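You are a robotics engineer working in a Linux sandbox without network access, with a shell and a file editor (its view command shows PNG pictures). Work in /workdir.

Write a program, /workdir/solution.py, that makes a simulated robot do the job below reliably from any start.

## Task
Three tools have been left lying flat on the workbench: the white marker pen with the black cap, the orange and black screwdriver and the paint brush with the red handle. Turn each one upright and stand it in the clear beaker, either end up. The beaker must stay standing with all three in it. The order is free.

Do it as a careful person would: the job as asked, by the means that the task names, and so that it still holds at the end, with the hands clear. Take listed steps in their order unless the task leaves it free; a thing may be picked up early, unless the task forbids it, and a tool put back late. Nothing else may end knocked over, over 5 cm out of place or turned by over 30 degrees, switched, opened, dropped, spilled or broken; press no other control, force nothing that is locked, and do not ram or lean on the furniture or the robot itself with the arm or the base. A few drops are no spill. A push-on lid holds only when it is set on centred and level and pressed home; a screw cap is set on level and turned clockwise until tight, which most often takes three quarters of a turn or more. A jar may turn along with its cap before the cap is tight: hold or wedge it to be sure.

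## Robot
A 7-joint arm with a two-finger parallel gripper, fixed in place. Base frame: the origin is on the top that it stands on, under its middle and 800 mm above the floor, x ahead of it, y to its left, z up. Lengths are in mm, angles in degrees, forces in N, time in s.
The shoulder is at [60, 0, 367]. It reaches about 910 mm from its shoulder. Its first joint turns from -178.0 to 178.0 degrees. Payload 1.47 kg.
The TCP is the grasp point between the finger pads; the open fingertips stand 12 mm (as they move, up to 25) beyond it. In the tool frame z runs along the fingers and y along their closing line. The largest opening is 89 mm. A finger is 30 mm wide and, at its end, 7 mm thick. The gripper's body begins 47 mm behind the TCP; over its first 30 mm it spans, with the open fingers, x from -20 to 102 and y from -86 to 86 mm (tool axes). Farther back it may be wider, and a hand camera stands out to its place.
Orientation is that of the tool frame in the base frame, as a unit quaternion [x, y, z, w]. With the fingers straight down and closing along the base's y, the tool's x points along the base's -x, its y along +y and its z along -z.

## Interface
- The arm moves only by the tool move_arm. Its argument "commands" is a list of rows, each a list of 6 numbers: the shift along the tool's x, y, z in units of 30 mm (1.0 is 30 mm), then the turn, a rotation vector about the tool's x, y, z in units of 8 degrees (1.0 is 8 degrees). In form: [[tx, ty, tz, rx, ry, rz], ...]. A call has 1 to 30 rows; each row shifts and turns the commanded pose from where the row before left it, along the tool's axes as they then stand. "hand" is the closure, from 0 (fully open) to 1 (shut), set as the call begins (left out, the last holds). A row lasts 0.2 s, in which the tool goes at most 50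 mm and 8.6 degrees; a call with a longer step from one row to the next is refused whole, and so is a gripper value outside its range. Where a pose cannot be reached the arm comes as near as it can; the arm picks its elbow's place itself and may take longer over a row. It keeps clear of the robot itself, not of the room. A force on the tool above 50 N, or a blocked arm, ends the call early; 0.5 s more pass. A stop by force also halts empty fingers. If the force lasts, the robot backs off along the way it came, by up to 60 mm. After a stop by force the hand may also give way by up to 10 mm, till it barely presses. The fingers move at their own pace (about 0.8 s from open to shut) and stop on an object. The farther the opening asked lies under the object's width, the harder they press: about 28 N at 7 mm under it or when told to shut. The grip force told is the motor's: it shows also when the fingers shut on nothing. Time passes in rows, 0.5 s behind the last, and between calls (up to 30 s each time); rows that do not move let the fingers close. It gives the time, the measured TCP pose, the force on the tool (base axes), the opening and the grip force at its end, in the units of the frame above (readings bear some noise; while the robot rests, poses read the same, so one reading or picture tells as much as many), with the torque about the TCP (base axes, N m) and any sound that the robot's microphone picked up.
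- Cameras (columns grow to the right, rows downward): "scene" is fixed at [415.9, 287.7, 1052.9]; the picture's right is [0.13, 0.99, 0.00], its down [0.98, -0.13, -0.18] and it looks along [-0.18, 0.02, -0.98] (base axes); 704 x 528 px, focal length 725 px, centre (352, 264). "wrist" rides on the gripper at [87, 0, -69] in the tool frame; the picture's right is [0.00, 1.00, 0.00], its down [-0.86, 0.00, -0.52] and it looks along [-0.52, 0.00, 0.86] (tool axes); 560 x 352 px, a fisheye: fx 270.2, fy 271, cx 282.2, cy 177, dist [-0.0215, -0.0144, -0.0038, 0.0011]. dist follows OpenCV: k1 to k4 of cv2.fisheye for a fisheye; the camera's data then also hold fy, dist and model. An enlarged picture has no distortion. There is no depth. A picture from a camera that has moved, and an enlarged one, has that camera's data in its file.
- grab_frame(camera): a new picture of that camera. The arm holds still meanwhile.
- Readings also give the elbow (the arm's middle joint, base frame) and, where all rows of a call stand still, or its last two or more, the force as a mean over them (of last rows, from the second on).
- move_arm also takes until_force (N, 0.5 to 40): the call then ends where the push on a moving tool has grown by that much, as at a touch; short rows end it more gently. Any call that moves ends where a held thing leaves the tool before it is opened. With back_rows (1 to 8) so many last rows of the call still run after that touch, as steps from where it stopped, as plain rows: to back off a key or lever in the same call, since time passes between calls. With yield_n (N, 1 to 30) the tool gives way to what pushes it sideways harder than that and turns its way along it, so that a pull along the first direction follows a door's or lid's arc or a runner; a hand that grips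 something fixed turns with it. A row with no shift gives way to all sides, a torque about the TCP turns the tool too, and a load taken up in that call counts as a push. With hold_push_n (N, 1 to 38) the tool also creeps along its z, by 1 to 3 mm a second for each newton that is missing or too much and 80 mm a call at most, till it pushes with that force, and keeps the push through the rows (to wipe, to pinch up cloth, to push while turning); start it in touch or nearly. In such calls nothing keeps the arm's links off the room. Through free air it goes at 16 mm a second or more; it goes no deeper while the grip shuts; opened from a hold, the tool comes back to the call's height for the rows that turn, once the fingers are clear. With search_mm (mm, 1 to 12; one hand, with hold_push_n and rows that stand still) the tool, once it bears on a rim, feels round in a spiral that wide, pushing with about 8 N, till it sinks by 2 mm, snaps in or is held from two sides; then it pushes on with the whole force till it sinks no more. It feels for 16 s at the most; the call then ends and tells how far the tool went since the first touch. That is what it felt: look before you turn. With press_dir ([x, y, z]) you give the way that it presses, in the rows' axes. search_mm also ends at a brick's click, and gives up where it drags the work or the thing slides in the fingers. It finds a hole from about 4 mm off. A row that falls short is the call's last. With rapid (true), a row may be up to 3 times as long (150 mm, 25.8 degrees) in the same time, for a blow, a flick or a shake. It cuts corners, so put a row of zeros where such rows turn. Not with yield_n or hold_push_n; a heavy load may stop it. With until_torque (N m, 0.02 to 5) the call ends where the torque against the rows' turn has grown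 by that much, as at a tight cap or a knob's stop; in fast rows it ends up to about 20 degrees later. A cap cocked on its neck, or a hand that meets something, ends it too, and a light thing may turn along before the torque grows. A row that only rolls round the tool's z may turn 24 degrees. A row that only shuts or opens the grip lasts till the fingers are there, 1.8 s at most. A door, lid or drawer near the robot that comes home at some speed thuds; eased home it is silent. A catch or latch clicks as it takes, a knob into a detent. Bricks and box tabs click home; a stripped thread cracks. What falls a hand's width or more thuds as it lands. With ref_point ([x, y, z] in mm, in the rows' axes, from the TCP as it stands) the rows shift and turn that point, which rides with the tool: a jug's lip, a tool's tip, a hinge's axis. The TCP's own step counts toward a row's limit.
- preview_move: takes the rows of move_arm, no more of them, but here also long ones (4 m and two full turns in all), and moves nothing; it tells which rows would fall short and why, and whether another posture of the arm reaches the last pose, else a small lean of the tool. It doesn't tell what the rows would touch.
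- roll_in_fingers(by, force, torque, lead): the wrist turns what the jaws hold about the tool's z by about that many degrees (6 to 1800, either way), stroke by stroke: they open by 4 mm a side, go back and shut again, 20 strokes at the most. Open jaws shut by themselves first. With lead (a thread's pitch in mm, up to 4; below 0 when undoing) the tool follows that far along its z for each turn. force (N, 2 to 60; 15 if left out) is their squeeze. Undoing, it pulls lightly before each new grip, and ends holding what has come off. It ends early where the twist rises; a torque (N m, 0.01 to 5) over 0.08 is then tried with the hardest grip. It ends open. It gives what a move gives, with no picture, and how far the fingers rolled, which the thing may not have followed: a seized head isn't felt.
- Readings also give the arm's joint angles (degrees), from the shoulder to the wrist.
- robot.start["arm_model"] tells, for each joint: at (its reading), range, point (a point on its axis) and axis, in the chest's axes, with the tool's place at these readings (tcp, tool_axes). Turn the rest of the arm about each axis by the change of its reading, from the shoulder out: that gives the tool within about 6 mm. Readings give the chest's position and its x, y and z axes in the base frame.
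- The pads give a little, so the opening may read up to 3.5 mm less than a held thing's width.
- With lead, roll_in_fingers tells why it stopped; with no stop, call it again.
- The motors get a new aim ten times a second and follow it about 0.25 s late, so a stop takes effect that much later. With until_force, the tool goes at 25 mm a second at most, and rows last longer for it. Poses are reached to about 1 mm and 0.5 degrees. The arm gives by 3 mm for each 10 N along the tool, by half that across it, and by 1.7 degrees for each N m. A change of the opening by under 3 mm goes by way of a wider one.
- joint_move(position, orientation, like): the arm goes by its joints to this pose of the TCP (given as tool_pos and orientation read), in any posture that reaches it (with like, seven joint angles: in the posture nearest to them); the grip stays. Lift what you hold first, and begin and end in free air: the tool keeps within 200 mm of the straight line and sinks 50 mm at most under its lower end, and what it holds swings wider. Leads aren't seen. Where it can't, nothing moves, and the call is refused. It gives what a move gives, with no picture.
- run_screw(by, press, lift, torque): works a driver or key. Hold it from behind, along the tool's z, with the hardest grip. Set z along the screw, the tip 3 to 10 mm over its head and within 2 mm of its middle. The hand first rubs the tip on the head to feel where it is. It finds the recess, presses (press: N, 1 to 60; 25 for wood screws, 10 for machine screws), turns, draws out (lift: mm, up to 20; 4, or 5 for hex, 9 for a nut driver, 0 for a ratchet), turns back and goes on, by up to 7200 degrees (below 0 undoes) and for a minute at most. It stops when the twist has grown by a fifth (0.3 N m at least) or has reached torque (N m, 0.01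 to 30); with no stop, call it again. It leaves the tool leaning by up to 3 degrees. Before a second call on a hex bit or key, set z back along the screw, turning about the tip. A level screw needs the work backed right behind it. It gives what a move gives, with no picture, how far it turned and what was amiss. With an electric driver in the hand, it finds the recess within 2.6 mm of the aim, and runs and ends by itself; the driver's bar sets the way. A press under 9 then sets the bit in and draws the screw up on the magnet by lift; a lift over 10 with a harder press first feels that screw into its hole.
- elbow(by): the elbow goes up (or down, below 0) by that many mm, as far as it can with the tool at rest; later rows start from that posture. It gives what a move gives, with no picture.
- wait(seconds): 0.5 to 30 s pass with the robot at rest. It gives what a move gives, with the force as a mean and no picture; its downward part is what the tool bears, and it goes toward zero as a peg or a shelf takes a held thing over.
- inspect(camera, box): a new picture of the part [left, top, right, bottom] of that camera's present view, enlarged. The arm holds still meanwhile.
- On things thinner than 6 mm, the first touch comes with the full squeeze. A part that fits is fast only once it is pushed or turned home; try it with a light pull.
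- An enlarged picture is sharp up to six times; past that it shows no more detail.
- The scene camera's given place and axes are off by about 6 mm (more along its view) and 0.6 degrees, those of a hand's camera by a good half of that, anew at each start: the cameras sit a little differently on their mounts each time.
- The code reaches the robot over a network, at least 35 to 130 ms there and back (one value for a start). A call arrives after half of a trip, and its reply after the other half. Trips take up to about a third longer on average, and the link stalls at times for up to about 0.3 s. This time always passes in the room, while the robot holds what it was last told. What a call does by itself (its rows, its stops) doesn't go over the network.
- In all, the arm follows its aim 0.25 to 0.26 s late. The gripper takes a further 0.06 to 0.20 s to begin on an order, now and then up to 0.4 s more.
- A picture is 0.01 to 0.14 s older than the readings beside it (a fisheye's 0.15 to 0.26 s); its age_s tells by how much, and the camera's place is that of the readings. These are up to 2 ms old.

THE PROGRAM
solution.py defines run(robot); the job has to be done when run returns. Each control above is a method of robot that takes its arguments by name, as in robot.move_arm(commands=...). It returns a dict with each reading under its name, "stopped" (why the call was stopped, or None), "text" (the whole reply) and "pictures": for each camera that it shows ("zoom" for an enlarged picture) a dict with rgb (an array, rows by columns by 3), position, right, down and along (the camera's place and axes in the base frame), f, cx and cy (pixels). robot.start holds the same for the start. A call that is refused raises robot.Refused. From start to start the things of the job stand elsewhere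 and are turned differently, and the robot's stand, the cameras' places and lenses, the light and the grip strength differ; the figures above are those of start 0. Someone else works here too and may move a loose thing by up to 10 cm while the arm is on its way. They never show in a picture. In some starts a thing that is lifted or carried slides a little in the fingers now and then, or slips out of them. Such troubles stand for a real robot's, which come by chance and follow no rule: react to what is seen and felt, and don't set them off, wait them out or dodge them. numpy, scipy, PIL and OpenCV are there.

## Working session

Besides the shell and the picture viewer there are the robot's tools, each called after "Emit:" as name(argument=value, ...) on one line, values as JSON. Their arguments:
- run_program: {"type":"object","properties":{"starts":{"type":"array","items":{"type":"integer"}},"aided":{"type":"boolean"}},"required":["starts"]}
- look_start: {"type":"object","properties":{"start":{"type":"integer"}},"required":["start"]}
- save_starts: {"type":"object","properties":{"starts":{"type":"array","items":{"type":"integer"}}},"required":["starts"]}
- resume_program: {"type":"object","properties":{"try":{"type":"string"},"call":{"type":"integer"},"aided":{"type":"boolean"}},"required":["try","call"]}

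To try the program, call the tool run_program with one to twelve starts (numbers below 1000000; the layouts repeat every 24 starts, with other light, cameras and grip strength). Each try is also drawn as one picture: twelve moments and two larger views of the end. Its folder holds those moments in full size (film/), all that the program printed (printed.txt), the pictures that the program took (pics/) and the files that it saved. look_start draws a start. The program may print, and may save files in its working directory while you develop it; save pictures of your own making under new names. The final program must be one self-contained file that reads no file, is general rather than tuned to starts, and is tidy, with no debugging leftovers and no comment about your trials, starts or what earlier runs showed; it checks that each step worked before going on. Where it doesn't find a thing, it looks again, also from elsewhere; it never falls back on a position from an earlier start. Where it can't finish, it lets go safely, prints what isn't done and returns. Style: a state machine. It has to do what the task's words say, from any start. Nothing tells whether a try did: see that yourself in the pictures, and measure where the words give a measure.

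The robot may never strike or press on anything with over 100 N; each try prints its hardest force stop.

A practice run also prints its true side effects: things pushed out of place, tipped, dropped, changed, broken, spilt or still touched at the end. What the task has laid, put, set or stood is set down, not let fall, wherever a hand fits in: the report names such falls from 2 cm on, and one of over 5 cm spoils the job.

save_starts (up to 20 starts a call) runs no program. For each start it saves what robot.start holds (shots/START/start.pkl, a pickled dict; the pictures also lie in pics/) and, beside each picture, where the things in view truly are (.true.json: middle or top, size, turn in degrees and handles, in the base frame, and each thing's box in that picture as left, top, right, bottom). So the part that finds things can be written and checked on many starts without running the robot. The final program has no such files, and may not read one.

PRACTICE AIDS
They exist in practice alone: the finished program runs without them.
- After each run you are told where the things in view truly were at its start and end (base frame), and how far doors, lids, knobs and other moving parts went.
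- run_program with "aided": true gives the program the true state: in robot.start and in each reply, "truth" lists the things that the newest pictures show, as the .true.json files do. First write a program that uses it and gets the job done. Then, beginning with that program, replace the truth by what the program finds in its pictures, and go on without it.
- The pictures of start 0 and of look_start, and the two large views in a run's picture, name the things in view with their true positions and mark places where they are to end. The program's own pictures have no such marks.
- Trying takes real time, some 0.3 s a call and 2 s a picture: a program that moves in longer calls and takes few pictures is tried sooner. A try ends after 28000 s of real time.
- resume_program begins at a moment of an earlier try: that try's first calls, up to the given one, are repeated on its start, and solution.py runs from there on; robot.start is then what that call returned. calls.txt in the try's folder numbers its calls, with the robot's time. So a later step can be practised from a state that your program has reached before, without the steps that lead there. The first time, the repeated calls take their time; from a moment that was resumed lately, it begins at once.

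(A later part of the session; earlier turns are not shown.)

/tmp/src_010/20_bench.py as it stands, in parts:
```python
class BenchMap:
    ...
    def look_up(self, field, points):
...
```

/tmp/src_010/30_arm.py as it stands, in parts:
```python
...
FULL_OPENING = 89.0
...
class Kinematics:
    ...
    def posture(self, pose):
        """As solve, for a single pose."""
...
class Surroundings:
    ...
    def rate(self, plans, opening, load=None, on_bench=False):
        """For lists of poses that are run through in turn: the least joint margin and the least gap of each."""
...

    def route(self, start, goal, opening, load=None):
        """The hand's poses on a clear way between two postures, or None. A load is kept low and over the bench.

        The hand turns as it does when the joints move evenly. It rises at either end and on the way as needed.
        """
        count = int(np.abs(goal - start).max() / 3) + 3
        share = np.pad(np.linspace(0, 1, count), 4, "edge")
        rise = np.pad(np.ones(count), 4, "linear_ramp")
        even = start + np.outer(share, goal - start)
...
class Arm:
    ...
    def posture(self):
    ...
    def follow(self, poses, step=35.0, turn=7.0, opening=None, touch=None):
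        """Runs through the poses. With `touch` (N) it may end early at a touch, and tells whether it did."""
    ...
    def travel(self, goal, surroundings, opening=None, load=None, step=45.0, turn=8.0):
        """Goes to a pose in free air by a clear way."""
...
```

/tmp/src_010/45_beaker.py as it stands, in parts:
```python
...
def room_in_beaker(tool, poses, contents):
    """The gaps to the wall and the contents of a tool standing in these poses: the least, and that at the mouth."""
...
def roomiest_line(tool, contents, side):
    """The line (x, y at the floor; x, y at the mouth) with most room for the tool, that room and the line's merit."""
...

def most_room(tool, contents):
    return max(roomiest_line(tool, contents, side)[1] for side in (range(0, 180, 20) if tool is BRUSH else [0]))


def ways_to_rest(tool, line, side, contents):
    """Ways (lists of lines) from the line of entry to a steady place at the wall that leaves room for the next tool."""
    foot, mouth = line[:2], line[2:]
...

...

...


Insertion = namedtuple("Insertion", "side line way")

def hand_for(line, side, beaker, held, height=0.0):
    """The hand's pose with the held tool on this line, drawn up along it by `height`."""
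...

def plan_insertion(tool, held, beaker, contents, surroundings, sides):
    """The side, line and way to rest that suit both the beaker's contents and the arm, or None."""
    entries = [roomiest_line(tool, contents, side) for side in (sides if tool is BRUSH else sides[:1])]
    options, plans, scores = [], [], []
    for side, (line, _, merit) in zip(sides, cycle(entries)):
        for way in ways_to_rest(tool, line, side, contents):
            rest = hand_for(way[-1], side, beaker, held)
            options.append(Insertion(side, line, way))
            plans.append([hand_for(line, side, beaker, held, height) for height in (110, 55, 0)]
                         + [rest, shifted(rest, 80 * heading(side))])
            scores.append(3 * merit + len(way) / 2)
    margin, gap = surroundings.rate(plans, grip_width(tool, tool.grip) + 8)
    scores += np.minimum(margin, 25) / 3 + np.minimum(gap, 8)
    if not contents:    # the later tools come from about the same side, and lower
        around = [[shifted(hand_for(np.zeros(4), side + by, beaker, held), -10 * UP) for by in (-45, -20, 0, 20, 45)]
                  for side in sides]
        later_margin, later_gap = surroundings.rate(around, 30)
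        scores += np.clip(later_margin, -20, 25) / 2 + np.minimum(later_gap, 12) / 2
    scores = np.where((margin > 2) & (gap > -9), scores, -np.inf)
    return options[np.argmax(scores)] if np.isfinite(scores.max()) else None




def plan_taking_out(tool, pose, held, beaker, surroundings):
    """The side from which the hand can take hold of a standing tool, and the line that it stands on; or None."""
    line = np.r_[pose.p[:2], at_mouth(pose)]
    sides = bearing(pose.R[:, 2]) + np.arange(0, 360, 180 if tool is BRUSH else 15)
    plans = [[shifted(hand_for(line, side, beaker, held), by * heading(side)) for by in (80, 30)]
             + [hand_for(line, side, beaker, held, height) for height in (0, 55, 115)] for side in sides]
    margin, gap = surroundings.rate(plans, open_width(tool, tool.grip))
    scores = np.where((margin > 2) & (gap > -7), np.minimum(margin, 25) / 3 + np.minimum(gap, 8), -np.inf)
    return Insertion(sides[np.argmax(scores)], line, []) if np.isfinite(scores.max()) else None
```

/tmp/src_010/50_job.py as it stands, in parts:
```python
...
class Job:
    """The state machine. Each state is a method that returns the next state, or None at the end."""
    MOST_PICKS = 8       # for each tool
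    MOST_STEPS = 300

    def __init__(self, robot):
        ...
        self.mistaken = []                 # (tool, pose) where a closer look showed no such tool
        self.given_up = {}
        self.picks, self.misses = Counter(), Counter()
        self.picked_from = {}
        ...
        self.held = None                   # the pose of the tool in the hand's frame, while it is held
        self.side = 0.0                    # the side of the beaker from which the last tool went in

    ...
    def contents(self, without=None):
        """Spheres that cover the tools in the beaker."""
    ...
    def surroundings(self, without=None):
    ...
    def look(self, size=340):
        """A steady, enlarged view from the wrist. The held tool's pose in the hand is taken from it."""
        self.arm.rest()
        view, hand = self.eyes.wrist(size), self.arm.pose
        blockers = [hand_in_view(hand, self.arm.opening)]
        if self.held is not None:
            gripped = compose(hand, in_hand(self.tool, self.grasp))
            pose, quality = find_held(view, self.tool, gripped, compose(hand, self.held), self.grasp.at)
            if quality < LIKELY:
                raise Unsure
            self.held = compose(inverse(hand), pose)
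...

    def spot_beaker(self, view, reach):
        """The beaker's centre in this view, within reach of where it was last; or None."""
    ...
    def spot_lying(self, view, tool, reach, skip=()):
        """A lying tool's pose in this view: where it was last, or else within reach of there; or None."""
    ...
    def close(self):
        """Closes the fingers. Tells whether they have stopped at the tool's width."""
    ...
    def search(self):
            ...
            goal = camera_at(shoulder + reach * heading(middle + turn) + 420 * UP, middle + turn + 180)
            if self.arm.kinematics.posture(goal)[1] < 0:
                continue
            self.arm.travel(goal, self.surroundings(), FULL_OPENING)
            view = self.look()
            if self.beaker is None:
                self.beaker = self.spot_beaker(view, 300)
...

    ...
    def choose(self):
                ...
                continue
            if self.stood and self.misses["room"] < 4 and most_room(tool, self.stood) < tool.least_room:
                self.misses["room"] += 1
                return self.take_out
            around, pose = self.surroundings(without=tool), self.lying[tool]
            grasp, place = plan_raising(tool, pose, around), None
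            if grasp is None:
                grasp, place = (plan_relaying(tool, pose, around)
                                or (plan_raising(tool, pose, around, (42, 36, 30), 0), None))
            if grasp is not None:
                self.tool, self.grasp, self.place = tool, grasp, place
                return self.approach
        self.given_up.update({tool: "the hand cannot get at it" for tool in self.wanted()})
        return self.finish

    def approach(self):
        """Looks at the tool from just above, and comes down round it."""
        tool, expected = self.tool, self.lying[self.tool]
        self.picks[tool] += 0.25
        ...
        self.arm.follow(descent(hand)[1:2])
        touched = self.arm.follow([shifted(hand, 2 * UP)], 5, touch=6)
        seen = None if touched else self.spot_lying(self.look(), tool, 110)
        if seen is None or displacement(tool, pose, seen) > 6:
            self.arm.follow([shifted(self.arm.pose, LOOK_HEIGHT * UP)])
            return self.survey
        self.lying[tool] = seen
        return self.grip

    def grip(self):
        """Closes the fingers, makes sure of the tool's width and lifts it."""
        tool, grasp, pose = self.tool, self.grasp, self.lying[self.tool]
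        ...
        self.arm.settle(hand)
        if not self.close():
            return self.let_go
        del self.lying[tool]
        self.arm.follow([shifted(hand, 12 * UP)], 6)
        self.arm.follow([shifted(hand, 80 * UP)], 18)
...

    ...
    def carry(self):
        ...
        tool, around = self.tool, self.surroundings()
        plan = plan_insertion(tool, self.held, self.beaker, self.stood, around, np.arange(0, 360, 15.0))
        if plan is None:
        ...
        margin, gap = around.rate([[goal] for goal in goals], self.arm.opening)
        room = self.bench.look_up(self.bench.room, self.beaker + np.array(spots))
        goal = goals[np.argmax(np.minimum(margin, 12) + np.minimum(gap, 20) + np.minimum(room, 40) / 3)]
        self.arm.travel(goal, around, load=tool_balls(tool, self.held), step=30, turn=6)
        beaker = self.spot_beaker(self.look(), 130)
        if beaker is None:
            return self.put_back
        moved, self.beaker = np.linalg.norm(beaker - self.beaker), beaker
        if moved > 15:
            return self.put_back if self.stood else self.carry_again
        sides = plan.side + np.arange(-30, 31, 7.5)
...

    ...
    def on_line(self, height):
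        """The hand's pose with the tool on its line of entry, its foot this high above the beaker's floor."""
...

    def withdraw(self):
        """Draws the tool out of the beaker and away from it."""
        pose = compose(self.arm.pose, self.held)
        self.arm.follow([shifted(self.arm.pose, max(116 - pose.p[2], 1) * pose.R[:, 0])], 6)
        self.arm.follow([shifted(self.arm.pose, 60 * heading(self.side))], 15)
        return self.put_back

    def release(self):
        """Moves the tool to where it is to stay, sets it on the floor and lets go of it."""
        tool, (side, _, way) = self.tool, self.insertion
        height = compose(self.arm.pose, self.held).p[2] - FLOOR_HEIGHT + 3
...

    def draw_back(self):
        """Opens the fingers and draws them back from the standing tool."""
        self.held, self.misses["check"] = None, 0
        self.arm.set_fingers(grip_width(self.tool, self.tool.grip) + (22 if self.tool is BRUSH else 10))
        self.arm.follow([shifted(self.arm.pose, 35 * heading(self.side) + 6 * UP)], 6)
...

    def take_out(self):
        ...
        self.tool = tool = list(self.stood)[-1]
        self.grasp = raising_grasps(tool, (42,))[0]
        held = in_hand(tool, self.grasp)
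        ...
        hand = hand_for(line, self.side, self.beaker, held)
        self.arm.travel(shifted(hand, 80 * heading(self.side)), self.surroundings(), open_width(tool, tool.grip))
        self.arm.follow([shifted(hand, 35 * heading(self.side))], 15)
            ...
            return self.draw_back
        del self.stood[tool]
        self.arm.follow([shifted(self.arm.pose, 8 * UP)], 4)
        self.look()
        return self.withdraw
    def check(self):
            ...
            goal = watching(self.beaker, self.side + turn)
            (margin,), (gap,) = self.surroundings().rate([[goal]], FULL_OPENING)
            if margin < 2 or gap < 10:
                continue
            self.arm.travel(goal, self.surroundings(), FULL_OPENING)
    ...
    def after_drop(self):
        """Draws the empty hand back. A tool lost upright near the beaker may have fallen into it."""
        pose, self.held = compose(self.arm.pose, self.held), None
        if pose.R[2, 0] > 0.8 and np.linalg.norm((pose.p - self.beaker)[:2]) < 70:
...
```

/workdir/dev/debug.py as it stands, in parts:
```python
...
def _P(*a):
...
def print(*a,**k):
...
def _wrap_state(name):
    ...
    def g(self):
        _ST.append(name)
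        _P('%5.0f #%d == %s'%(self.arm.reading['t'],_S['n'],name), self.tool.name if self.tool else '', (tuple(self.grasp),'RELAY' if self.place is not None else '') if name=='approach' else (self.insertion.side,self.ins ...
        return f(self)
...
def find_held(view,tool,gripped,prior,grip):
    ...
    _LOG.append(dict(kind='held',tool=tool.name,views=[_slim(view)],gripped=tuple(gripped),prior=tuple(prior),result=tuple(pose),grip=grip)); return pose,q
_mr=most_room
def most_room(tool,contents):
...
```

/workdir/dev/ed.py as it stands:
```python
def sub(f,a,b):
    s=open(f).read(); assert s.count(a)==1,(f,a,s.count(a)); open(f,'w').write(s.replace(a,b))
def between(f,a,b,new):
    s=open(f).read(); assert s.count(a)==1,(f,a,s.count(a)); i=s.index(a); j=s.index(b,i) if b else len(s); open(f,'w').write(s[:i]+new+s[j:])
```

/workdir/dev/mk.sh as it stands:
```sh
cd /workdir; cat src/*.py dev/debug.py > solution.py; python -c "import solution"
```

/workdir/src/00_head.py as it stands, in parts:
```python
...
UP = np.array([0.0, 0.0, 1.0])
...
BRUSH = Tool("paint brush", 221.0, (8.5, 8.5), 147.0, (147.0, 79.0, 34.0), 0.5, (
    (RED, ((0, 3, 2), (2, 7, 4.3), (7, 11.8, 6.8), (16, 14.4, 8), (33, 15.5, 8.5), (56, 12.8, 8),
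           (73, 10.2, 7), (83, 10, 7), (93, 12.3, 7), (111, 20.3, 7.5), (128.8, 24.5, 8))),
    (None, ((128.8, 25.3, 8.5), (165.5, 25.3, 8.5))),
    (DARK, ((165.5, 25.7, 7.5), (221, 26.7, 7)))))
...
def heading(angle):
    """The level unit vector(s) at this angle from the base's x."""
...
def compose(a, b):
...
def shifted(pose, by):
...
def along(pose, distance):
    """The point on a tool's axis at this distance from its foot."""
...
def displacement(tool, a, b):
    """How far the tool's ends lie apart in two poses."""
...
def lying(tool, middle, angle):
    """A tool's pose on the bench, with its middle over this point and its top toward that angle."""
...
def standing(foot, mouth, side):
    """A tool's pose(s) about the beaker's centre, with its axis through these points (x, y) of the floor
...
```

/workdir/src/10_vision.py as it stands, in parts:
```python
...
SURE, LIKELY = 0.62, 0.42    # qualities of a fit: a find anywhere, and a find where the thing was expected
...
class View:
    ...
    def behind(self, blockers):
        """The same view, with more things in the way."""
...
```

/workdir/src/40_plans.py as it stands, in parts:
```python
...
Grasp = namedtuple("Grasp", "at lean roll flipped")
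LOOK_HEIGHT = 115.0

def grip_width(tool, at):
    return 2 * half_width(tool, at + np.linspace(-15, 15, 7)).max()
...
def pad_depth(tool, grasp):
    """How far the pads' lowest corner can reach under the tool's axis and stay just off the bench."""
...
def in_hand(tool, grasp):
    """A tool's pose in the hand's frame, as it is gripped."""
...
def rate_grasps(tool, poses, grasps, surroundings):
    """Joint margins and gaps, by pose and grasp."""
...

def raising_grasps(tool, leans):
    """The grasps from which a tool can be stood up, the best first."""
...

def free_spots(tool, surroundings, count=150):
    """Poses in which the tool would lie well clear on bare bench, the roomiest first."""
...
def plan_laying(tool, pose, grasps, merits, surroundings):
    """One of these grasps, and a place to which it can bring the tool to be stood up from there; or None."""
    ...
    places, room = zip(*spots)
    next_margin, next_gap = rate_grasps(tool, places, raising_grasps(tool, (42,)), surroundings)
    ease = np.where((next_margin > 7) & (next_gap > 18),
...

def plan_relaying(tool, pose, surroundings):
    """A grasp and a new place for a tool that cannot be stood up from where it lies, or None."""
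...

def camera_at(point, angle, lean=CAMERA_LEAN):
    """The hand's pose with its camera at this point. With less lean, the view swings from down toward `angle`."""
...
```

```bash
cd /workdir && cat > /tmp/e.py <<'EOF'
exec(open('dev/ed.py').read())
A='src/30_arm.py'
sub(A,'''    def route(self, start''','''    def allows(self, pose):
        """Whether the empty hand can easily be there."""
        (margin,), (gap,) = self.rate([[pose]], FULL_OPENING)
        return margin > 0 and gap > 10

    def route(self, start''')

P='src/40_plans.py'
between(P,'def raising_grasps','def free_spots','''def raising_grasps(tool, leans=(42,)):
    """The grasps from which a tool can be stood up, the best first."""
    grasps = [Grasp(tool.grip, lean, roll, False) for lean in leans for roll in (0, -4, 4, -8, 8)]
    return sorted((grasp for grasp in grasps if pad_depth(tool, grasp) > 4.5),
                  key=lambda grasp: abs(grasp.roll) / 2 - grasp.lean)


def plan_raising(tool, pose, surroundings, leans=(42, 36), least_gap=12):
    """A grasp from which the tool can be stood up, or None."""
    grasps = raising_grasps(tool, leans)
    (margin,), (gap,) = rate_grasps(tool, [pose], grasps, surroundings)
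    easy = (margin > 4) & (gap > least_gap)
    return grasps[np.argmax(easy)] if easy.any() else None


''')
sub(P,'raising_grasps(tool, (42,))','raising_grasps(tool)')
between(P,'def plan_relaying','def camera_at','''def plan_relaying(tool, pose, surroundings, failed):
    """A grasp and a new place for a tool that cannot be stood up from where it lies, or None.

    Grasps like those that have failed there come last.
    """
    grasps, merits = [], []
    for rank, at in enumerate(tool.balance):
        choices = product((-25, -12, 0, 12, 25, 38), (-15, -7, 0, 7, 15), (False, True))
        some = [grasp for choice in choices if pad_depth(tool, grasp := Grasp(at, *choice)) > 3.5]
        (margin,), (gap,) = rate_grasps(tool, [pose], some, surroundings)
        cost = [max(grasp.lean / 6, -grasp.lean / 2) + abs(grasp.roll) / 2 + 6 * rank
                + 15 * sum((other.at, other.flipped) == (at, grasp.flipped) for other in failed) for grasp in some]
        ease = np.minimum(margin, 15) + np.minimum(gap, 20) - cost
        grasps += some
        merits += list(np.where((margin > -2) & (gap > -3), ease, -np.inf))
    usable = [i for i in np.argsort(merits)[::-1][:16] if np.isfinite(merits[i])]
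    return plan_laying(tool, pose, [grasps[i] for i in usable], [merits[i] for i in usable], surroundings)


''')

B='src/45_beaker.py'
between(B,'def most_room','def ways_to_rest','')
sub(B,'''Insertion = namedtuple("Insertion", "side line way")''','''Insertion = namedtuple("Insertion", "side line way room")
ALL_SIDES = np.arange(0, 360, 15.0)''')
between(B,'def plan_insertion','def plan_taking_out','''def plan_insertion(tool, held, beaker, contents, surroundings, sides):
    """The side, line and way to rest that suit both the beaker's contents and the arm, or None.

    The hand never reaches across a tool that already stands in the beaker.
    """
    entries = [roomiest_line(tool, contents, side) for side in (sides if tool is BRUSH else sides[:1])]
    options, plans, scores = [], [], []
    for side, (line, room, merit) in zip(sides, cycle(entries)):
        if any((along(pose, other.grip)[:2] - line[2:]) @ heading(side)[:2] > 10 for other, pose in contents.items()):
            continue
        for way in ways_to_rest(tool, line, side, contents):
            rest = hand_for(way[-1], side, beaker, held)
            options.append(Insertion(side, line, way, room))
            plans.append([hand_for(line, side, beaker, held, height) for height in (110, 55, 0)]
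                         + [rest, shifted(rest, 80 * heading(side))])
            scores.append(3 * merit + len(way) / 2)
    if not options:
        return None
    margin, gap = surroundings.rate(plans, grip_width(tool, tool.grip) + 8)
    scores += np.minimum(margin, 25) / 3 + np.minimum(gap, 8) + np.minimum(gap, 25) / 6
    if not contents:    # the later tools come from about the same side, and lower
        around = [[shifted(hand_for(np.zeros(4), side + by, beaker, held), -10 * UP) for by in (-45, -20, 0, 20, 45)]
                  for side in sides]
        later_margin, later_gap = surroundings.rate(around, 30)
        scores += np.clip(later_margin, -20, 25) / 2 + np.minimum(later_gap, 12) / 2
    scores = np.where((margin > 2) & (gap > -4), scores, -np.inf)
    return options[np.argmax(scores)] if np.isfinite(scores.max()) else None


''')
sub(B,'''    """The side from which the hand can take hold of a standing tool, and the line that it stands on; or None."""''','''    """The side from which the hand can take hold of a standing tool, and the hand's pose for that; or None."""''')
sub(B,'''    return Insertion(sides[np.argmax(scores)], line, []) if np.isfinite(scores.max()) else None''','''    side = sides[np.argmax(scores)]
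    return (side, hand_for(line, side, beaker, held)) if np.isfinite(scores.max()) else None''')

J='src/50_job.py'
sub(J,'MOST_PICKS = 8       # for each tool\n    MOST_STEPS = 300','MOST_PICKS = 12    # for each tool\n    MOST_STEPS = 400')
sub(J,'''        self.given_up = {}
''','''        self.failed = []                   # (tool, pose, grasp) that did not get hold of the tool
        self.given_up = {}
''')
sub(J,'''        self.side = 0.0  ''','''        self.way_out = None                # the hand's pose over the beaker, while the held tool is in it
        self.side = 0.0  ''')
sub(J,'''            pose, quality = find_held(view, self.tool, gripped, compose(hand, self.held), self.grasp.at)
            if quality < LIKELY:
''','''            last = compose(hand, self.held)
            pose, quality = find_held(view.behind(self.contents()), self.tool, gripped, last, self.grasp.at)
            if quality < (LIKELY if displacement(self.tool, last, pose) < 12 else SURE):
''')
sub(J,'''            if self.arm.kinematics.posture(goal)[1] < 0:
                continue
            self.arm.travel(goal, self.surroundings(), FULL_OPENING)
            view = self.look()
            if self.beaker is None:''','''            if not self.surroundings().allows(goal):
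                continue
            self.arm.travel(goal, self.surroundings(), FULL_OPENING)
            view = self.look()
            if self.beaker is None:''')
sub(J,'''            if self.arm.kinematics.posture(goal)[1] < 0:
''','''            if not self.surroundings().allows(goal):
''')
sub(J,'''            (margin,), (gap,) = self.surroundings().rate([[goal]], FULL_OPENING)
            if margin < 2 or gap < 10:
''','''            if not self.surroundings().allows(goal):
''')
between(J,'            if self.stood and self.misses["room"] < 4','            if grasp is not None:','''            around, pose = self.surroundings(without=tool), self.lying[tool]
            if self.stood and self.misses["room"] < 4:
                held = in_hand(tool, raising_grasps(tool)[0])
                plan = plan_insertion(tool, held, self.beaker, self.stood, around, ALL_SIDES)
                if plan is None or plan.room < tool.least_room:
                    self.misses["room"] += 1
                    return self.take_out
            failed = [grasp for other, place, grasp in self.failed
                      if other is tool and displacement(tool, place, pose) < 10]
            grasp, place = plan_raising(tool, pose, around) if len(failed) < 2 else None, None
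            if grasp is None:
                grasp, place = (plan_relaying(tool, pose, around, failed)
                                or (plan_raising(tool, pose, around, (42, 36, 30), 0), None))
''')
between(J,'        touched = self.arm.follow([shifted(hand, 2 * UP)]','    def grip','''        touched = self.arm.follow([shifted(hand, 2 * UP)], 5, touch=6)
        if not touched:
            self.lying[tool] = self.spot_lying(self.look(), tool, 110) or pose
        if touched or displacement(tool, pose, self.lying[tool]) > 6:
            self.failed.append((tool, pose, self.grasp))
            self.arm.follow([shifted(self.arm.pose, LOOK_HEIGHT * UP)])
            return self.survey
        return self.grip

''')
sub(J,'''        if not self.close():
            return self.let_go
''','''        if not self.close():
            self.failed.append((tool, pose, grasp))
            return self.let_go
''')
sub(J,'around, np.arange(0, 360, 15.0))','around, ALL_SIDES)')
sub(J,'''        beaker = self.spot_beaker(self.look(), 130)
        if beaker is None or np.linalg.norm(beaker - self.beaker) > 8:
            return self.carry_again
        self.beaker, self.side = (self.beaker + beaker) / 2, self.insertion.side
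''','''        beaker = self.spot_beaker(self.look(), 130)
        if beaker is None or np.linalg.norm(beaker - self.beaker) > 5:
            return self.carry_again
        self.beaker += (beaker - self.beaker) / 3
        self.side, self.way_out = self.insertion.side, self.on_line(125)
''')
between(J,'    def withdraw','    def release','''    def withdraw(self):
        """Draws the tool out of the beaker by the way that it went in, and away from it."""
        above, self.way_out = self.way_out, None
        self.arm.follow([above], 6, 2)
        self.arm.follow([shifted(above, 60 * heading(self.side))], 15)
        return self.put_back

''')
sub(J,'tool, (side, _, way) = self.tool, self.insertion','tool, side, way = self.tool, self.side, self.insertion.way')
sub(J,'''        self.held, self.misses["check"] = None, 0
''','''        self.held, self.way_out, self.misses["check"] = None, None, 0
''')
between(J,'        self.grasp = raising_grasps(tool, (42,))[0]','        self.arm.travel(shifted(hand, 80 * heading','''        self.grasp = raising_grasps(tool)[0]
        held = in_hand(tool, self.grasp)
        plan = plan_taking_out(tool, self.stood[tool], held, self.beaker, self.surroundings(without=tool))
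        if plan is None or tool in self.unseen:
            return self.choose
        self.side, hand = plan
''')
sub(J,'''        del self.stood[tool]
        self.arm.follow([shifted(self.arm.pose, 8 * UP)], 4)
''','''        self.way_out = shifted(hand, 125 * self.stood.pop(tool).R[:, 0])
        self.arm.follow([shifted(self.arm.pose, 8 * UP)], 4)
''')
sub(J,'pose, self.held = compose(self.arm.pose, self.held), None','pose, self.held, self.way_out = compose(self.arm.pose, self.held), None, None')
sub(J,'''        self.arm.rest()
        lowest =''','''        self.arm.rest()
        if self.way_out is not None:
            return self.withdraw
        lowest =''')
D='dev/debug.py'
between(D,'_mr=most_room','_rt=','''_pi=plan_insertion
def plan_insertion(tool,held,beaker,contents,sur,sides):
    r=_pi(tool,held,beaker,contents,sur,sides); _P('      plan',tool.name,None if r is None else 'side %.0f room %.1f'%(r.side,r.room)); return r
''')
sub(D,"(self.insertion.side,self.insertion.line,self.insertion.way[-1],'room',room_in_beaker(self.tool,standing(self.insertion.line[:2],self.insertion.line[2:],self.insertion.side),self.stood)[0].round(1))","'line %s rest %s'%(self.insertion.line,self.insertion.way[-1])")
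EOF
python /tmp/e.py && sh dev/mk.sh
```

```text
(no output)
```

Emit:
run_program(starts=[7,9,10,11,6,2], aided=true)

```text
start 7: the program ran to its end; ended at 341 s after 198 calls; force stops 0; side effects: none; picture: runs/011_start7/film.png
truly, at the start (base frame, mm): marker pen middle [494.0, 411.0, 8.0], turned -135.0 degrees; lab beaker middle [391.0, 306.0, 48.0], turned -156.0 degrees; cross screwdriver middle [222.0, 290.0, 15.0], turned -126.0 degrees; grease brush middle [546.0, 618.0, 8.0], turned 70.0 degrees; housing lid middle [530.0, 247.0, 56.0], turned -132.0 degrees; clip jaw middle [390.0, 122.0, 13.0], turned to -0.0 degrees (shut 0.0, open 20.0); module housing middle [534.0, 251.0, 26.0], turned -132.0 degrees; mounting clip middle [396.0, 134.0, 10.0], turned -115.0 degrees; clip jaw middle [467.0, 129.0, 13.0], turned to -0.0 degrees (shut 0.0, open 20.0); housing lid middle [611.0, 173.0, 56.0], turned -140.0 degrees; mounting clip middle [481.0, 127.0, 10.0], turned 175.0 degrees; marker cap middle [533.0, 374.0, 8.0], turned -135.0 degrees
truly, at the end (base frame, mm): marker pen middle [412.0, 314.0, 79.0], turned -63.0 degrees; lab beaker middle [392.0, 304.0, 48.0], turned -156.0 degrees; cross screwdriver middle [404.0, 290.0, 105.0], turned -35.0 degrees; grease brush middle [373.0, 311.0, 114.0], turned -22.0 degrees
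truly, parts that move: clip jaw turns from 0 (shut) to 20 (open) degrees: -0 at the start, -0 to -0 on the way, -0 at the end; clip jaw turns from 0 (shut) to 20 (open) degrees: -0 at the start, -0 to -0 on the way, -0 at the end; clip jaw turns from 0 (shut) to 20 (open) degrees: -0 at the start, -0 to -0 on the way, -0 at the end; parts scale tare button slides from 0 (shut) to 2 (open) mm: -0 at the start, -0 to -0 on the way, -0 at the end; clip jaw turns from 0 (shut) to 20 (open) degrees: -0 at the start, -0 to -0 on the way, -0 at the end
{'survey': 8, 'choose': 8, 'calibrate': 1, 'approach': 6, 'grip': 5, 'lay_down': 2, 'let_go': 2, 'carry': 3, 'aim': 3, 'insert': 3, 'release': 3, 'draw_back': 3, 'check': 4, 'finish': 1, 'report': 1} 198 calls

start 9: the program ran to its end; ended at 324 s after 194 calls; force stops 0; side effects: none; picture: runs/011_start9/film.png
truly, at the start (base frame, mm): marker pen middle [494.0, 411.0, 8.0], turned -135.0 degrees; lab beaker middle [373.0, 414.0, 48.0], turned 146.0 degrees; cross screwdriver middle [276.0, 263.0, 15.0], turned -124.0 degrees; grease brush middle [460.0, 576.0, 8.0], turned -155.0 degrees; housing lid middle [530.0, 247.0, 56.0], turned -132.0 degrees; marker cap middle [533.0, 374.0, 8.0], turned -135.0 degrees; module housing middle [534.0, 251.0, 26.0], turned -132.0 degrees; housing lid middle [611.0, 173.0, 56.0], turned -140.0 degrees; mounting clip middle [396.0, 134.0, 10.0], turned -115.0 degrees; clip jaw middle [390.0, 122.0, 13.0], turned to -0.0 degrees (shut 0.0, open 20.0); clip jaw middle [467.0, 129.0, 13.0], turned to -0.0 degrees (shut 0.0, open 20.0); mounting clip middle [481.0, 127.0, 10.0], turned 175.0 degrees; test card middle [643.0, 368.0, 0.0], turned -131.0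 degrees; module housing middle [615.0, 177.0, 26.0], turned -140.0 degrees
truly, at the end (base frame, mm): marker pen middle [389.0, 428.0, 79.0], turned -27.0 degrees; lab beaker middle [374.0, 414.0, 48.0], turned 146.0 degrees; cross screwdriver middle [381.0, 408.0, 105.0], turned 143.0 degrees; grease brush middle [367.0, 414.0, 114.0], turned -15.0 degrees
truly, parts that move: clip jaw turns from 0 (shut) to 20 (open) degrees: -0 at the start, -0 to -0 on the way, -0 at the end; clip jaw turns from 0 (shut) to 20 (open) degrees: -0 at the start, -0 to -0 on the way, -0 at the end; parts scale tare button slides from 0 (shut) to 2 (open) mm: -0 at the start, -0 to -0 on the way, -0 at the end; clip jaw turns from 0 (shut) to 20 (open) degrees: -0 at the start, -0 to -0 on the way, -0 at the end; clip jaw turns from 0 (shut) to 20 (open) degrees: -0 at the start, -0 to -0 on the way, -0 at the end
{'survey': 7, 'choose': 7, 'calibrate': 1, 'approach': 5, 'grip': 5, 'lay_down': 2, 'let_go': 2, 'carry': 3, 'aim': 3, 'insert': 3, 'release': 3, 'draw_back': 3, 'check': 4, 'finish': 1, 'report': 1} 194 calls

start 10: the program ran to its end; ended at 354 s after 213 calls; force stops 0; side effects: none; picture: runs/011_start10/film.png
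truly, at the start (base frame, mm): marker pen middle [459.0, 376.0, 8.0], turned -135.0 degrees; lab beaker middle [333.0, 435.0, 48.0], turned -55.0 degrees; cross screwdriver middle [208.0, 199.0, 15.0], turned -58.0 degrees; grease brush middle [518.0, 525.0, 8.0], turned 158.0 degrees
truly, at the end (base frame, mm): marker pen middle [326.0, 413.0, 80.0], turned 10.0 degrees; lab beaker middle [335.0, 434.0, 48.0], turned -55.0 degrees; cross screwdriver middle [348.0, 429.0, 105.0], turned 73.0 degrees; grease brush middle [327.0, 448.0, 114.0], turned -60.0 degrees
truly, parts that move: parts scale tare button slides from 0 (shut) to 2 (open) mm: -0 at the start, -0 to -0 on the way, -0 at the end; clip jaw turns from 0 (shut) to 20 (open) degrees: -0 at the start, -0 to -0 on the way, -0 at the end; clip jaw turns from 0 (shut) to 20 (open) degrees: -0 at the start, -0 to -0 on the way, -0 at the end; clip jaw turns from 0 (shut) to 20 (open) degrees: -0 at the start, -0 to -0 on the way, -0 at the end; clip jaw turns from 0 (shut) to 20 (open) degrees: -0 at the start, -0 to -0 on the way, -0 at the end
The screwdriver has slipped out of the fingers.
The marker pen has slipped out of the fingers.
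{'survey': 8, 'choose': 8, 'calibrate': 1, 'approach': 6, 'grip': 6, 'after_drop': 2, 'carry': 3, 'aim': 3, 'insert': 3, 'release': 3, 'draw_back': 3, 'check': 5, 'lay_down': 1, 'let_go': 1, 'finish': 1, 'report': 1} 213 calls

start 11: the program ran to its end; ended at 284 s after 173 calls; force stops 0; side effects: none; picture: runs/011_start11/film.png
truly, at the start (base frame, mm): marker pen middle [423.0, 340.0, 8.0], turned -135.0 degrees; lab beaker middle [280.0, 404.0, 48.0], turned 90.0 degrees; cross screwdriver middle [213.0, 274.0, 15.0], turned -70.0 degrees; grease brush middle [481.0, 496.0, 8.0], turned -35.0 degrees; housing lid middle [459.0, 176.0, 56.0], turned -132.0 degrees; housing lid middle [540.0, 103.0, 56.0], turned -140.0 degrees; module housing middle [463.0, 180.0, 26.0], turned -132.0 degrees; module housing middle [544.0, 106.0, 26.0], turned -140.0 degrees; clip jaw middle [396.0, 58.0, 13.0], turned to -0.0 degrees (shut 0.0, open 20.0); mounting clip middle [410.0, 57.0, 10.0], turned 175.0 degrees; marker cap middle [462.0, 304.0, 8.0], turned -135.0 degrees; mounting clip middle [325.0, 64.0, 10.0], turned -115.0 degrees; clip jaw middle [319.0, 51.0, 13.0], turned to -0.0 degrees (shut 0.0, open 20.0); mounting clip middle [385.0, -18.0, 10.0], turned -60.0 degrees; clip jaw middle [392.0, -30.0, 13.0], turned to -0.0 degrees (shut 0.0, open 20.0); test card middle [573.0, 297.0, 0.0], turned -131.0 degrees
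truly, at the end (base frame, mm): marker pen middle [277.0, 382.0, 79.0], turned 35.0 degrees; lab beaker middle [282.0, 403.0, 48.0], turned 90.0 degrees; cross screwdriver middle [291.0, 401.0, 105.0], turned 153.0 degrees; grease brush middle [273.0, 420.0, 114.0], turned -50.0 degrees; marker cap middle [269.0, 389.0, 27.0], turned 35.0 degrees
truly, parts that move: clip jaw turns from 0 (shut) to 20 (open) degrees: -0 at the start, -0 to -0 on the way, -0 at the end; clip jaw turns from 0 (shut) to 20 (open) degrees: -0 at the start, -0 to -0 on the way, -0 at the end; clip jaw turns from 0 (shut) to 20 (open) degrees: -0 at the start, -0 to -0 on the way, -0 at the end; parts scale tare button slides from 0 (shut) to 2 (open) mm: -0 at the start, -0 to -0 on the way, -0 at the end; clip jaw turns from 0 (shut) to 20 (open) degrees: -0 at the start, -0 to -0 on the way, -0 at the end
{'survey': 6, 'choose': 6, 'calibrate': 1, 'approach': 4, 'grip': 4, 'carry': 3, 'aim': 3, 'insert': 3, 'release': 3, 'draw_back': 3, 'check': 4, 'lay_down': 1, 'let_go': 1, 'finish': 1, 'report': 1} 173 calls

start 6: the program ran to its end; ended at 412 s after 246 calls; force stops 0; side effects: none; picture: runs/011_start6/film.png
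truly, at the start (base frame, mm): marker pen middle [459.0, 376.0, 8.0], turned -135.0 degrees; lab beaker middle [357.0, 444.0, 48.0], turned -20.0 degrees; cross screwdriver middle [231.0, 302.0, 15.0], turned -160.0 degrees; grease brush middle [535.0, 518.0, 8.0], turned -142.0 degrees; housing lid middle [495.0, 212.0, 56.0], turned -132.0 degrees; mounting clip middle [361.0, 99.0, 10.0], turned -115.0 degrees; clip jaw middle [355.0, 87.0, 13.0], turned to -0.0 degrees (shut 0.0, open 20.0); marker cap middle [497.0, 339.0, 8.0], turned -135.0 degrees; module housing middle [498.0, 216.0, 26.0], turned -132.0 degrees; clip jaw middle [432.0, 93.0, 13.0], turned to -0.0 degrees (shut 0.0, open 20.0); mounting clip middle [445.0, 92.0, 10.0], turned 175.0 degrees
truly, at the end (base frame, mm): marker pen middle [357.0, 394.0, 79.0], turned 71.0 degrees; lab beaker middle [336.0, 386.0, 48.0], turned -21.0 degrees; cross screwdriver middle [344.0, 377.0, 105.0], turned 123.0 degrees; grease brush middle [324.0, 394.0, 114.0], turned -30.0 degrees
truly, parts that move: clip jaw turns from 0 (shut) to 20 (open) degrees: -0 at the start, -0 to -0 on the way, -0 at the end; clip jaw turns from 0 (shut) to 20 (open) degrees: -0 at the start, -0 to -0 on the way, -0 at the end; parts scale tare button slides from 0 (shut) to 2 (open) mm: -0 at the start, -0 to -0 on the way, -0 at the end; clip jaw turns from 0 (shut) to 20 (open) degrees: -0 at the start, -0 to -0 on the way, -0 at the end; clip jaw turns from 0 (shut) to 20 (open) degrees: -0 at the start, -0 to -0 on the way, -0 at the end
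The marker pen has slipped out of the fingers.
{'survey': 9, 'choose': 9, 'calibrate': 1, 'approach': 7, 'grip': 7, 'carry': 3, 'aim': 3, 'insert': 3, 'release': 3, 'draw_back': 3, 'check': 7, 'lay_down': 3, 'let_go': 3, 'after_drop': 1, 'finish': 1, 'report': 1} 246 calls

start 2: the program ran to its end; ended at 305 s after 174 calls; force stops 0; side effects: none; picture: runs/011_start2/film.png
truly, at the start (base frame, mm): marker pen middle [424.0, 340.0, 8.0], turned -135.0 degrees; lab beaker middle [274.0, 141.0, 48.0], turned 66.0 degrees; cross screwdriver middle [210.0, 286.0, 15.0], turned 35.0 degrees; grease brush middle [559.0, 524.0, 8.0], turned 80.0 degrees
truly, at the end (base frame, mm): marker pen middle [285.0, 123.0, 79.0], turned -148.0 degrees; lab beaker middle [274.0, 140.0, 48.0], turned 66.0 degrees; cross screwdriver middle [265.0, 132.0, 106.0], turned 50.0 degrees; grease brush middle [290.0, 135.0, 109.0], turned -49.0 degrees
truly, parts that move: clip jaw turns from 0 (shut) to 20 (open) degrees: -0 at the start, -0 to -0 on the way, -0 at the end; clip jaw turns from 0 (shut) to 20 (open) degrees: -0 at the start, -0 to -0 on the way, -0 at the end; clip jaw turns from 0 (shut) to 20 (open) degrees: -0 at the start, -0 to -0 on the way, -0 at the end; parts scale tare button slides from 0 (shut) to 2 (open) mm: -0 at the start, -0 to -0 on the way, -0 at the end; clip jaw turns from 0 (shut) to 20 (open) degrees: -0 at the start, -0 to -0 on the way, -0 at the end
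{'survey': 6, 'choose': 6, 'calibrate': 1, 'approach': 4, 'grip': 4, 'carry': 3, 'aim': 3, 'insert': 3, 'release': 3, 'draw_back': 3, 'check': 4, 'lay_down': 1, 'let_go': 1, 'finish': 1, 'report': 1} 174 calls
```

View /workdir/runs/011_start10/film.png

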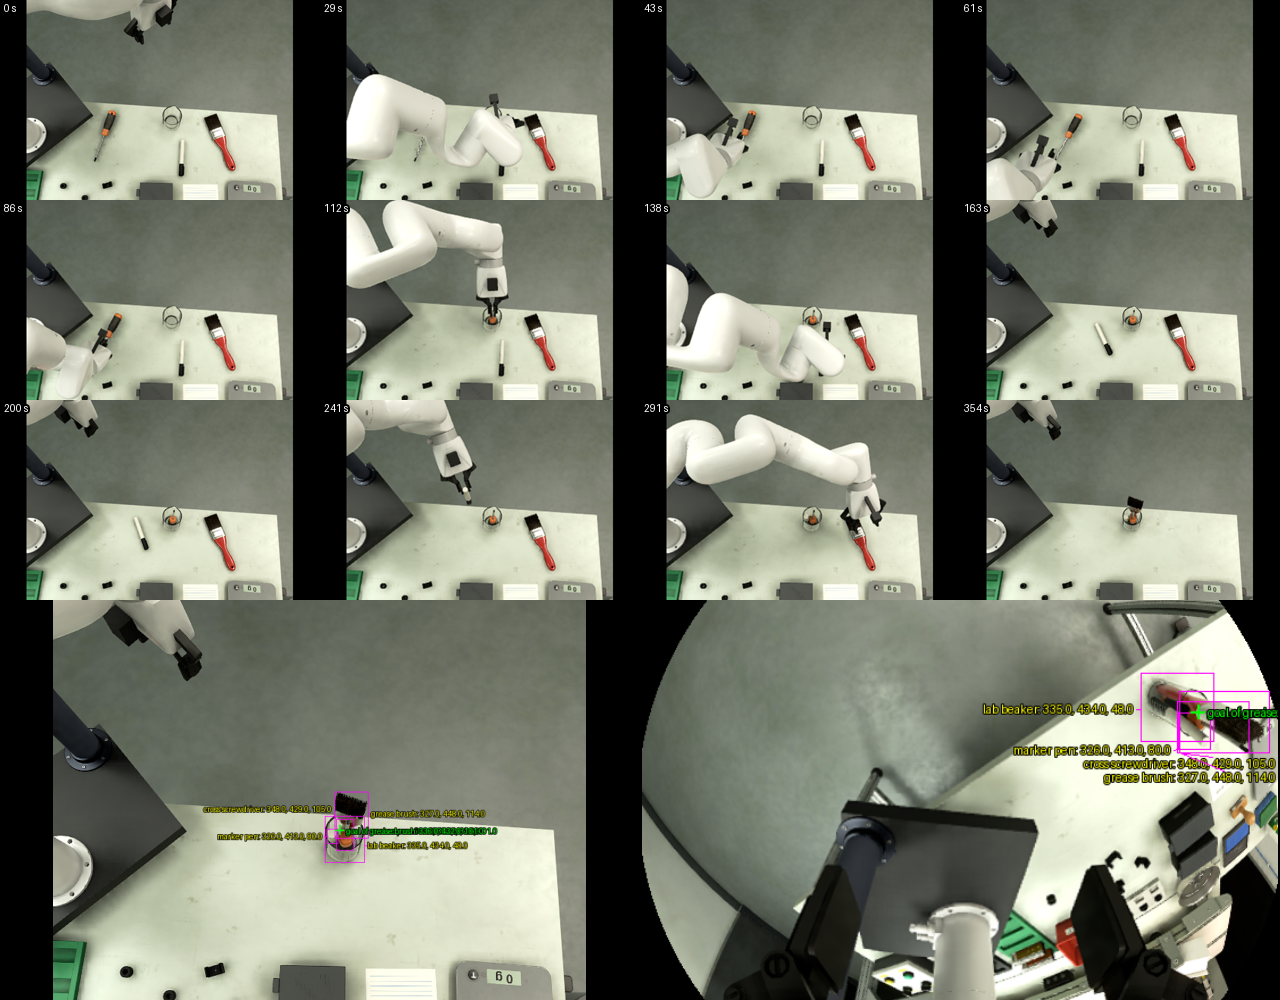

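```bash
cd /workdir && cat runs/011_start6/trace.txt | cut -c1-190 | grep -vE "beaker \[|lying" | sed -n '1,140p'
```

```text
    0 #0 == survey  
    3 #2 == choose  
    3 #2 == calibrate  
      calibrated [334.  388.1   0. ] (array([ 4. , -1.7, -5. ]), [-0.1, -0.07, -0.41]) err [-0.9 -0.2]
   34 #15 == survey  
   35 #17 == choose  
   35 #17 == approach screwdriver ((132.0, 36, 8, False), '')
   46 #24 == grip screwdriver 
      held q 0.91 foot moved [-0.5  1.1 -0.7] turn [ 0.  -0.3 -0.5] err [-1.2  0.5 -2.1] tilt -3.0 (true 2)
   54 #32 == carry screwdriver 
      plan screwdriver side 135 room 14.4
      route: top 254 inland 15 turn 172.0
      held q 0.74 foot moved [-1.3  0.1 -1.3] turn [ 0.  -0.6 -0.2] err [ 0.6 -2.   0.5] tilt 89.8 (true 92)
      plan screwdriver side 135 room 14.5
   62 #35 == aim screwdriver line [ 0.   0.2  0.1 -0.2] rest [ 11.2 -11.2  11.2 -11.2]
      held q 0.66 foot moved [-0.8 -0.1 -0.5] turn [ 0.  -0.2 -0.1] err [ 0.7 -2.   1.1] tilt 89.3 (true 92)
   68 #40 == insert screwdriver 
      held q 0.76 foot moved [0.7 0.1 2. ] turn [-0.   0.8 -0.2] err [ 0.7 -1.8  2.6] tilt 88.4 (true 92)
   78 #44 == release screwdriver 
      [stop] #46 move_arm stopped in row 14: the force on the tool changed by as much  F [0.2, 0.1, 0.7] z 139.1 w 6.4
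   83 #46 == draw_back screwdriver 
   87 #49 == survey screwdriver 
   92 #52 == check screwdriver 
      standing screwdriver q 0.77 foot [  8.4 -11.9   1.7] mouth [  8.7 -12. ] was [ 10.1 -11.5] [ 10.4 -11.1] err [ 1.1 -3.3  0.7] tilt 89.8 (true 93)
  100 #58 == choose screwdriver 
      plan marker pen side 150 room 6.2
  100 #58 == approach marker pen ((72.0, 12, 0, True), 'RELAY')
  111 #65 == grip marker pen 
  116 #69 == lay_down marker pen 
      route: top 262 inland 134 turn 43.0
      [stop] #73 move_arm stopped in row 4: the force on the tool changed by as much a F [0.5, 0.2, 0.6] z 35.3 w 16.9
  125 #73 == let_go marker pen 
  129 #76 == survey marker pen 
  133 #79 == check marker pen 
      standing screwdriver q 0.78 foot [  8.3 -11.6   2.4] mouth [  8.4 -11.8] was [  8.4 -11.9] [  8.7 -12. ] err [ 0.8 -3.   1.4] tilt 89.9 (true 93)
  141 #85 == choose marker pen 
      plan marker pen side 135 room 6.0
  141 #85 == approach marker pen ((118.0, 42, 0, False), '')
  156 #92 == grip marker pen 
!!!! The marker pen has slipped out of the fingers.
  160 #96 == after_drop marker pen 
  164 #98 == survey marker pen 
  169 #100 == check marker pen 
      standing screwdriver q 0.77 foot [  8.3 -11.8   2.2] mouth [  8.5 -11.8] was [  8.3 -11.6] [  8.4 -11.8] err [ 0.8 -2.8  1.2] tilt 89.9 (true 93)
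  181 #106 == choose marker pen 
      plan marker pen side 105 room 6.1
  181 #106 == approach marker pen ((72.0, 25, 7, False), 'RELAY')
  196 #113 == grip marker pen 
  202 #119 == lay_down marker pen 
      route: top 88 inland 127 turn 8.0
  208 #123 == let_go marker pen 
  212 #126 == survey marker pen 
  216 #128 == check marker pen 
      standing screwdriver q 0.78 foot [  8.4 -11.9   2. ] mouth [  8.6 -11.9] was [  8.3 -11.8] [  8.5 -11.8] err [ 1.1 -3.1  1. ] tilt 89.9 (true 93)
  225 #134 == choose marker pen 
      plan marker pen side 135 room 6.1
  225 #134 == approach marker pen ((118.0, 42, 0, False), '')
  239 #141 == grip marker pen 
      held q 0.95 foot moved [0.3 0.6 0.2] turn [0.  0.1 0.1] err [-1.  -1.1  0. ] tilt -0.1 (true 0)
  247 #149 == carry marker pen 
      plan marker pen side 135 room 6.1
      route: top 289 inland 17 turn 199.0
      held q 0.95 foot moved [-1.6 -0.4 -0.4] turn [ 0.  -0.2 -0.2] err [-0.8 -0.1  1.1] tilt 89.7 (true 89)
      plan marker pen side 105 room 6.1
  256 #152 == aim marker pen line [-9.9 12.8 -9.9 12.8] rest [ 7.5 20.1 18.3 11.2]
      held q 0.86 foot moved [-3.9 -0.  -0.7] turn [ 0.  -0.4 -0.4] err [-0.8  0.3  0.4] tilt 89.6 (true 90)
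  263 #158 == insert marker pen 
      held q 0.84 foot moved [-3.1 -0.5  1.4] turn [-0.   0.7 -0.2] err [-0.8  0.4  1.7] tilt 88.8 (true 90)
  272 #162 == release marker pen 
      [stop] #164 move_arm stopped in row 11: the force on the tool changed by as much  F [0.7, -0.4, 1.3] z 135.1 w 16.8
  280 #164 == draw_back marker pen 
  284 #167 == survey marker pen 
  287 #169 == check marker pen 
      standing marker pen q 0.73 foot [ 9.1 17.9  5.3] mouth [21.4  7. ] was [ 8.7 19.9] [19.1 11.6] err [-1.1  0.2  0.5] tilt 79.5 (true 79)
      standing screwdriver q 0.69 foot [  8.1 -12.1   2.2] mouth [  8.3 -11.9] was [  8.4 -11.9] [  8.6 -11.9] err [ 0.8 -3.4  1.2] tilt 89.8 (true 93)
  296 #175 == choose marker pen 
      plan paint brush side 150 room 4.2
  296 #175 == approach paint brush ((147.0, 0, 0, False), 'RELAY')
  308 #182 == grip paint brush 
  315 #188 == lay_down paint brush 
      route: top 91 inland 134 turn 51.0
  323 #192 == let_go paint brush 
  326 #195 == survey paint brush 
  330 #197 == check paint brush 
      standing marker pen q 0.74 foot [ 9.3 17.8  5. ] mouth [21.6  6.8] was [ 9.1 17.9] [21.4  7. ] err [-1.1 -0.1  0.2] tilt 79.5 (true 79)
      standing screwdriver q 0.70 foot [  8.2 -12.4   1.9] mouth [  8.4 -12.1] was [  8.1 -12.1] [  8.3 -11.9] err [ 0.8 -3.7  0.9] tilt 89.8 (true 93)
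  340 #203 == choose paint brush 
      plan paint brush side 150 room 4.2
  340 #203 == approach paint brush ((147.0, 42, 0, False), '')
  354 #211 == grip paint brush 
      held q 0.99 foot moved [-0.6 -1.2 -0. ] turn [ 0.  -0.   0.2] err [-0.8 -0.3 -0.1] tilt -0.5 (true 0)
  362 #219 == carry paint brush 
      plan paint brush side 150 room 4.2
      route: top 263 inland 36 turn 124.0
      held q 1.00 foot moved [-1.2 -1.2 -1.7] turn [ 0.  -0.7  0.2] err [ 0.4 -1.3 -0.4] tilt 89.2 (true 90)
      plan paint brush side 150 room 4.2
  370 #222 == aim paint brush line [-14.5   8.1 -13.8   8.2] rest [-14.5   8.1 -13.8   8.2]
      held q 0.98 foot moved [-7.5 -1.5 -2. ] turn [ 0.  -0.8  0.2] err [-0.1 -1.  -0.3] tilt 89.6 (true 89)
  376 #228 == insert paint brush 
      held q 0.97 foot moved [-7.3 -1.3 -1.5] turn [ 0.  -0.6  0.2] err [-0.4 -1.1 -0.4] tilt 89.4 (true 89)
  386 #232 == release paint brush 
      [stop] #234 move_arm stopped in row 15: the force on the tool changed by as much  F [0.3, 0.6, 0.3] z 159.5 w 51.0
  391 #234 == draw_back paint brush 
  395 #237 == survey paint brush 
  399 #239 == check paint brush 
      standing paint brush q 0.61 foot [-11.3   9.8   0.6] mouth [-11.3   7.9] was [-13.5   8. ] [-13.2   7.7] err [ 0.4 -1.8  0.6] tilt 88.9 (true 90)
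      standing marker pen q 0.72 foot [ 8.9 19.3  5.5] mouth [23.4  6.5] was [ 9.3 17.8] [21.6  6.8] err [-0.2 -0.7  0.3] tilt 77.6 (true 79)
      standing screwdriver q 0.75 foot [  5.4 -11.5   3.7] mouth [  7.  -11.7] was [  8.2 -12.4] [  8.4 -12.1] err [-1.  -4.   2.7] tilt 89.0 (true 93)
  407 #245 == choose paint brush 
  407 #245 == finish paint brush 
  412 #246 == report paint brush 
```

```bash
cd /workdir && cat > /tmp/e.py <<'EOF'
exec(open('dev/ed.py').read())
B='src/45_beaker.py'
sub(B,'''            scores.append(3 * merit + len(way) / 2)
''','''            inland = surroundings.bench.look_up(surroundings.bench.inland, beaker + 75 * heading(side))
            scores.append(3 * merit + len(way) / 2 + min(inland, 50) / (20 if contents else 6))
''')
J='src/50_job.py'
sub(J,'''        room = self.bench.look_up(self.bench.room, self.beaker + np.array(spots))
        goal = goals[np.argmax(np.minimum(margin, 12) + np.minimum(gap, 20) + np.minimum(room, 40) / 3)]
''','''        inland = self.bench.look_up(self.bench.inland, self.beaker + np.array(spots))
        goal = goals[np.argmax(np.minimum(margin, 12) + np.minimum(gap, 20) + np.minimum(inland, 80) / 4)]
''')
EOF
python /tmp/e.py && sh dev/mk.sh
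cat > dev/summ.py <<'EOF'
import sys,glob,re
from collections import Counter
for r in sorted(sum((glob.glob(f'/workdir/runs/{a}_*') for a in sys.argv[1:]),[])):
    T=open(r+'/trace.txt').read()
    c=Counter(re.findall(r'== (\w+)',T))
    odd={k:v for k,v in c.items() if k in 'search put_back carry_again withdraw take_out after_drop after_block give_up'.split()}
    f=lambda pat:[float(x) for x in re.findall(pat,T)]
    print(r.split('/')[-1],'cal',c['calibrate'],'appr',c['approach'],'grip',c['grip'],'lay',c['lay_down'],odd,'| inland',min(f(r'inland (-?\d+)') or [0]),'top',max(f(r'top (\d+)') or [0]),'heldq',min(f(r'held q ([\d.]+)') or [0]),'standq',min(f(r'standing .*? q ([\d.]+)') or [0]),'room',f(r'plan paint brush side -?\d+ room (-?[\d.]+)')[-1:], 'None:',len(re.findall(r'beaker None',T)),len(re.findall(r'lying [a-z ]+ None',T)))
EOF
python dev/summ.py 011
```

```text
011_start10 cal 1 appr 6 grip 6 lay 1 {'after_drop': 2} | inland -36.0 top 268.0 heldq 0.73 standq 0.62 room [3.8] None: 0 0
011_start11 cal 1 appr 4 grip 4 lay 1 {} | inland -53.0 top 223.0 heldq 0.8 standq 0.53 room [4.3] None: 1 0
011_start2 cal 1 appr 4 grip 4 lay 1 {} | inland 68.0 top 223.0 heldq 0.74 standq 0.57 room [4.3] None: 1 0
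011_start6 cal 1 appr 7 grip 7 lay 3 {'after_drop': 1} | inland 15.0 top 289.0 heldq 0.66 standq 0.61 room [4.2] None: 0 0
011_start7 cal 1 appr 6 grip 5 lay 2 {} | inland 74.0 top 223.0 heldq 0.7 standq 0.55 room [4.3] None: 1 0
011_start9 cal 1 appr 5 grip 5 lay 2 {} | inland 4.0 top 270.0 heldq 0.75 standq 0.69 room [4.1] None: 1 0
```

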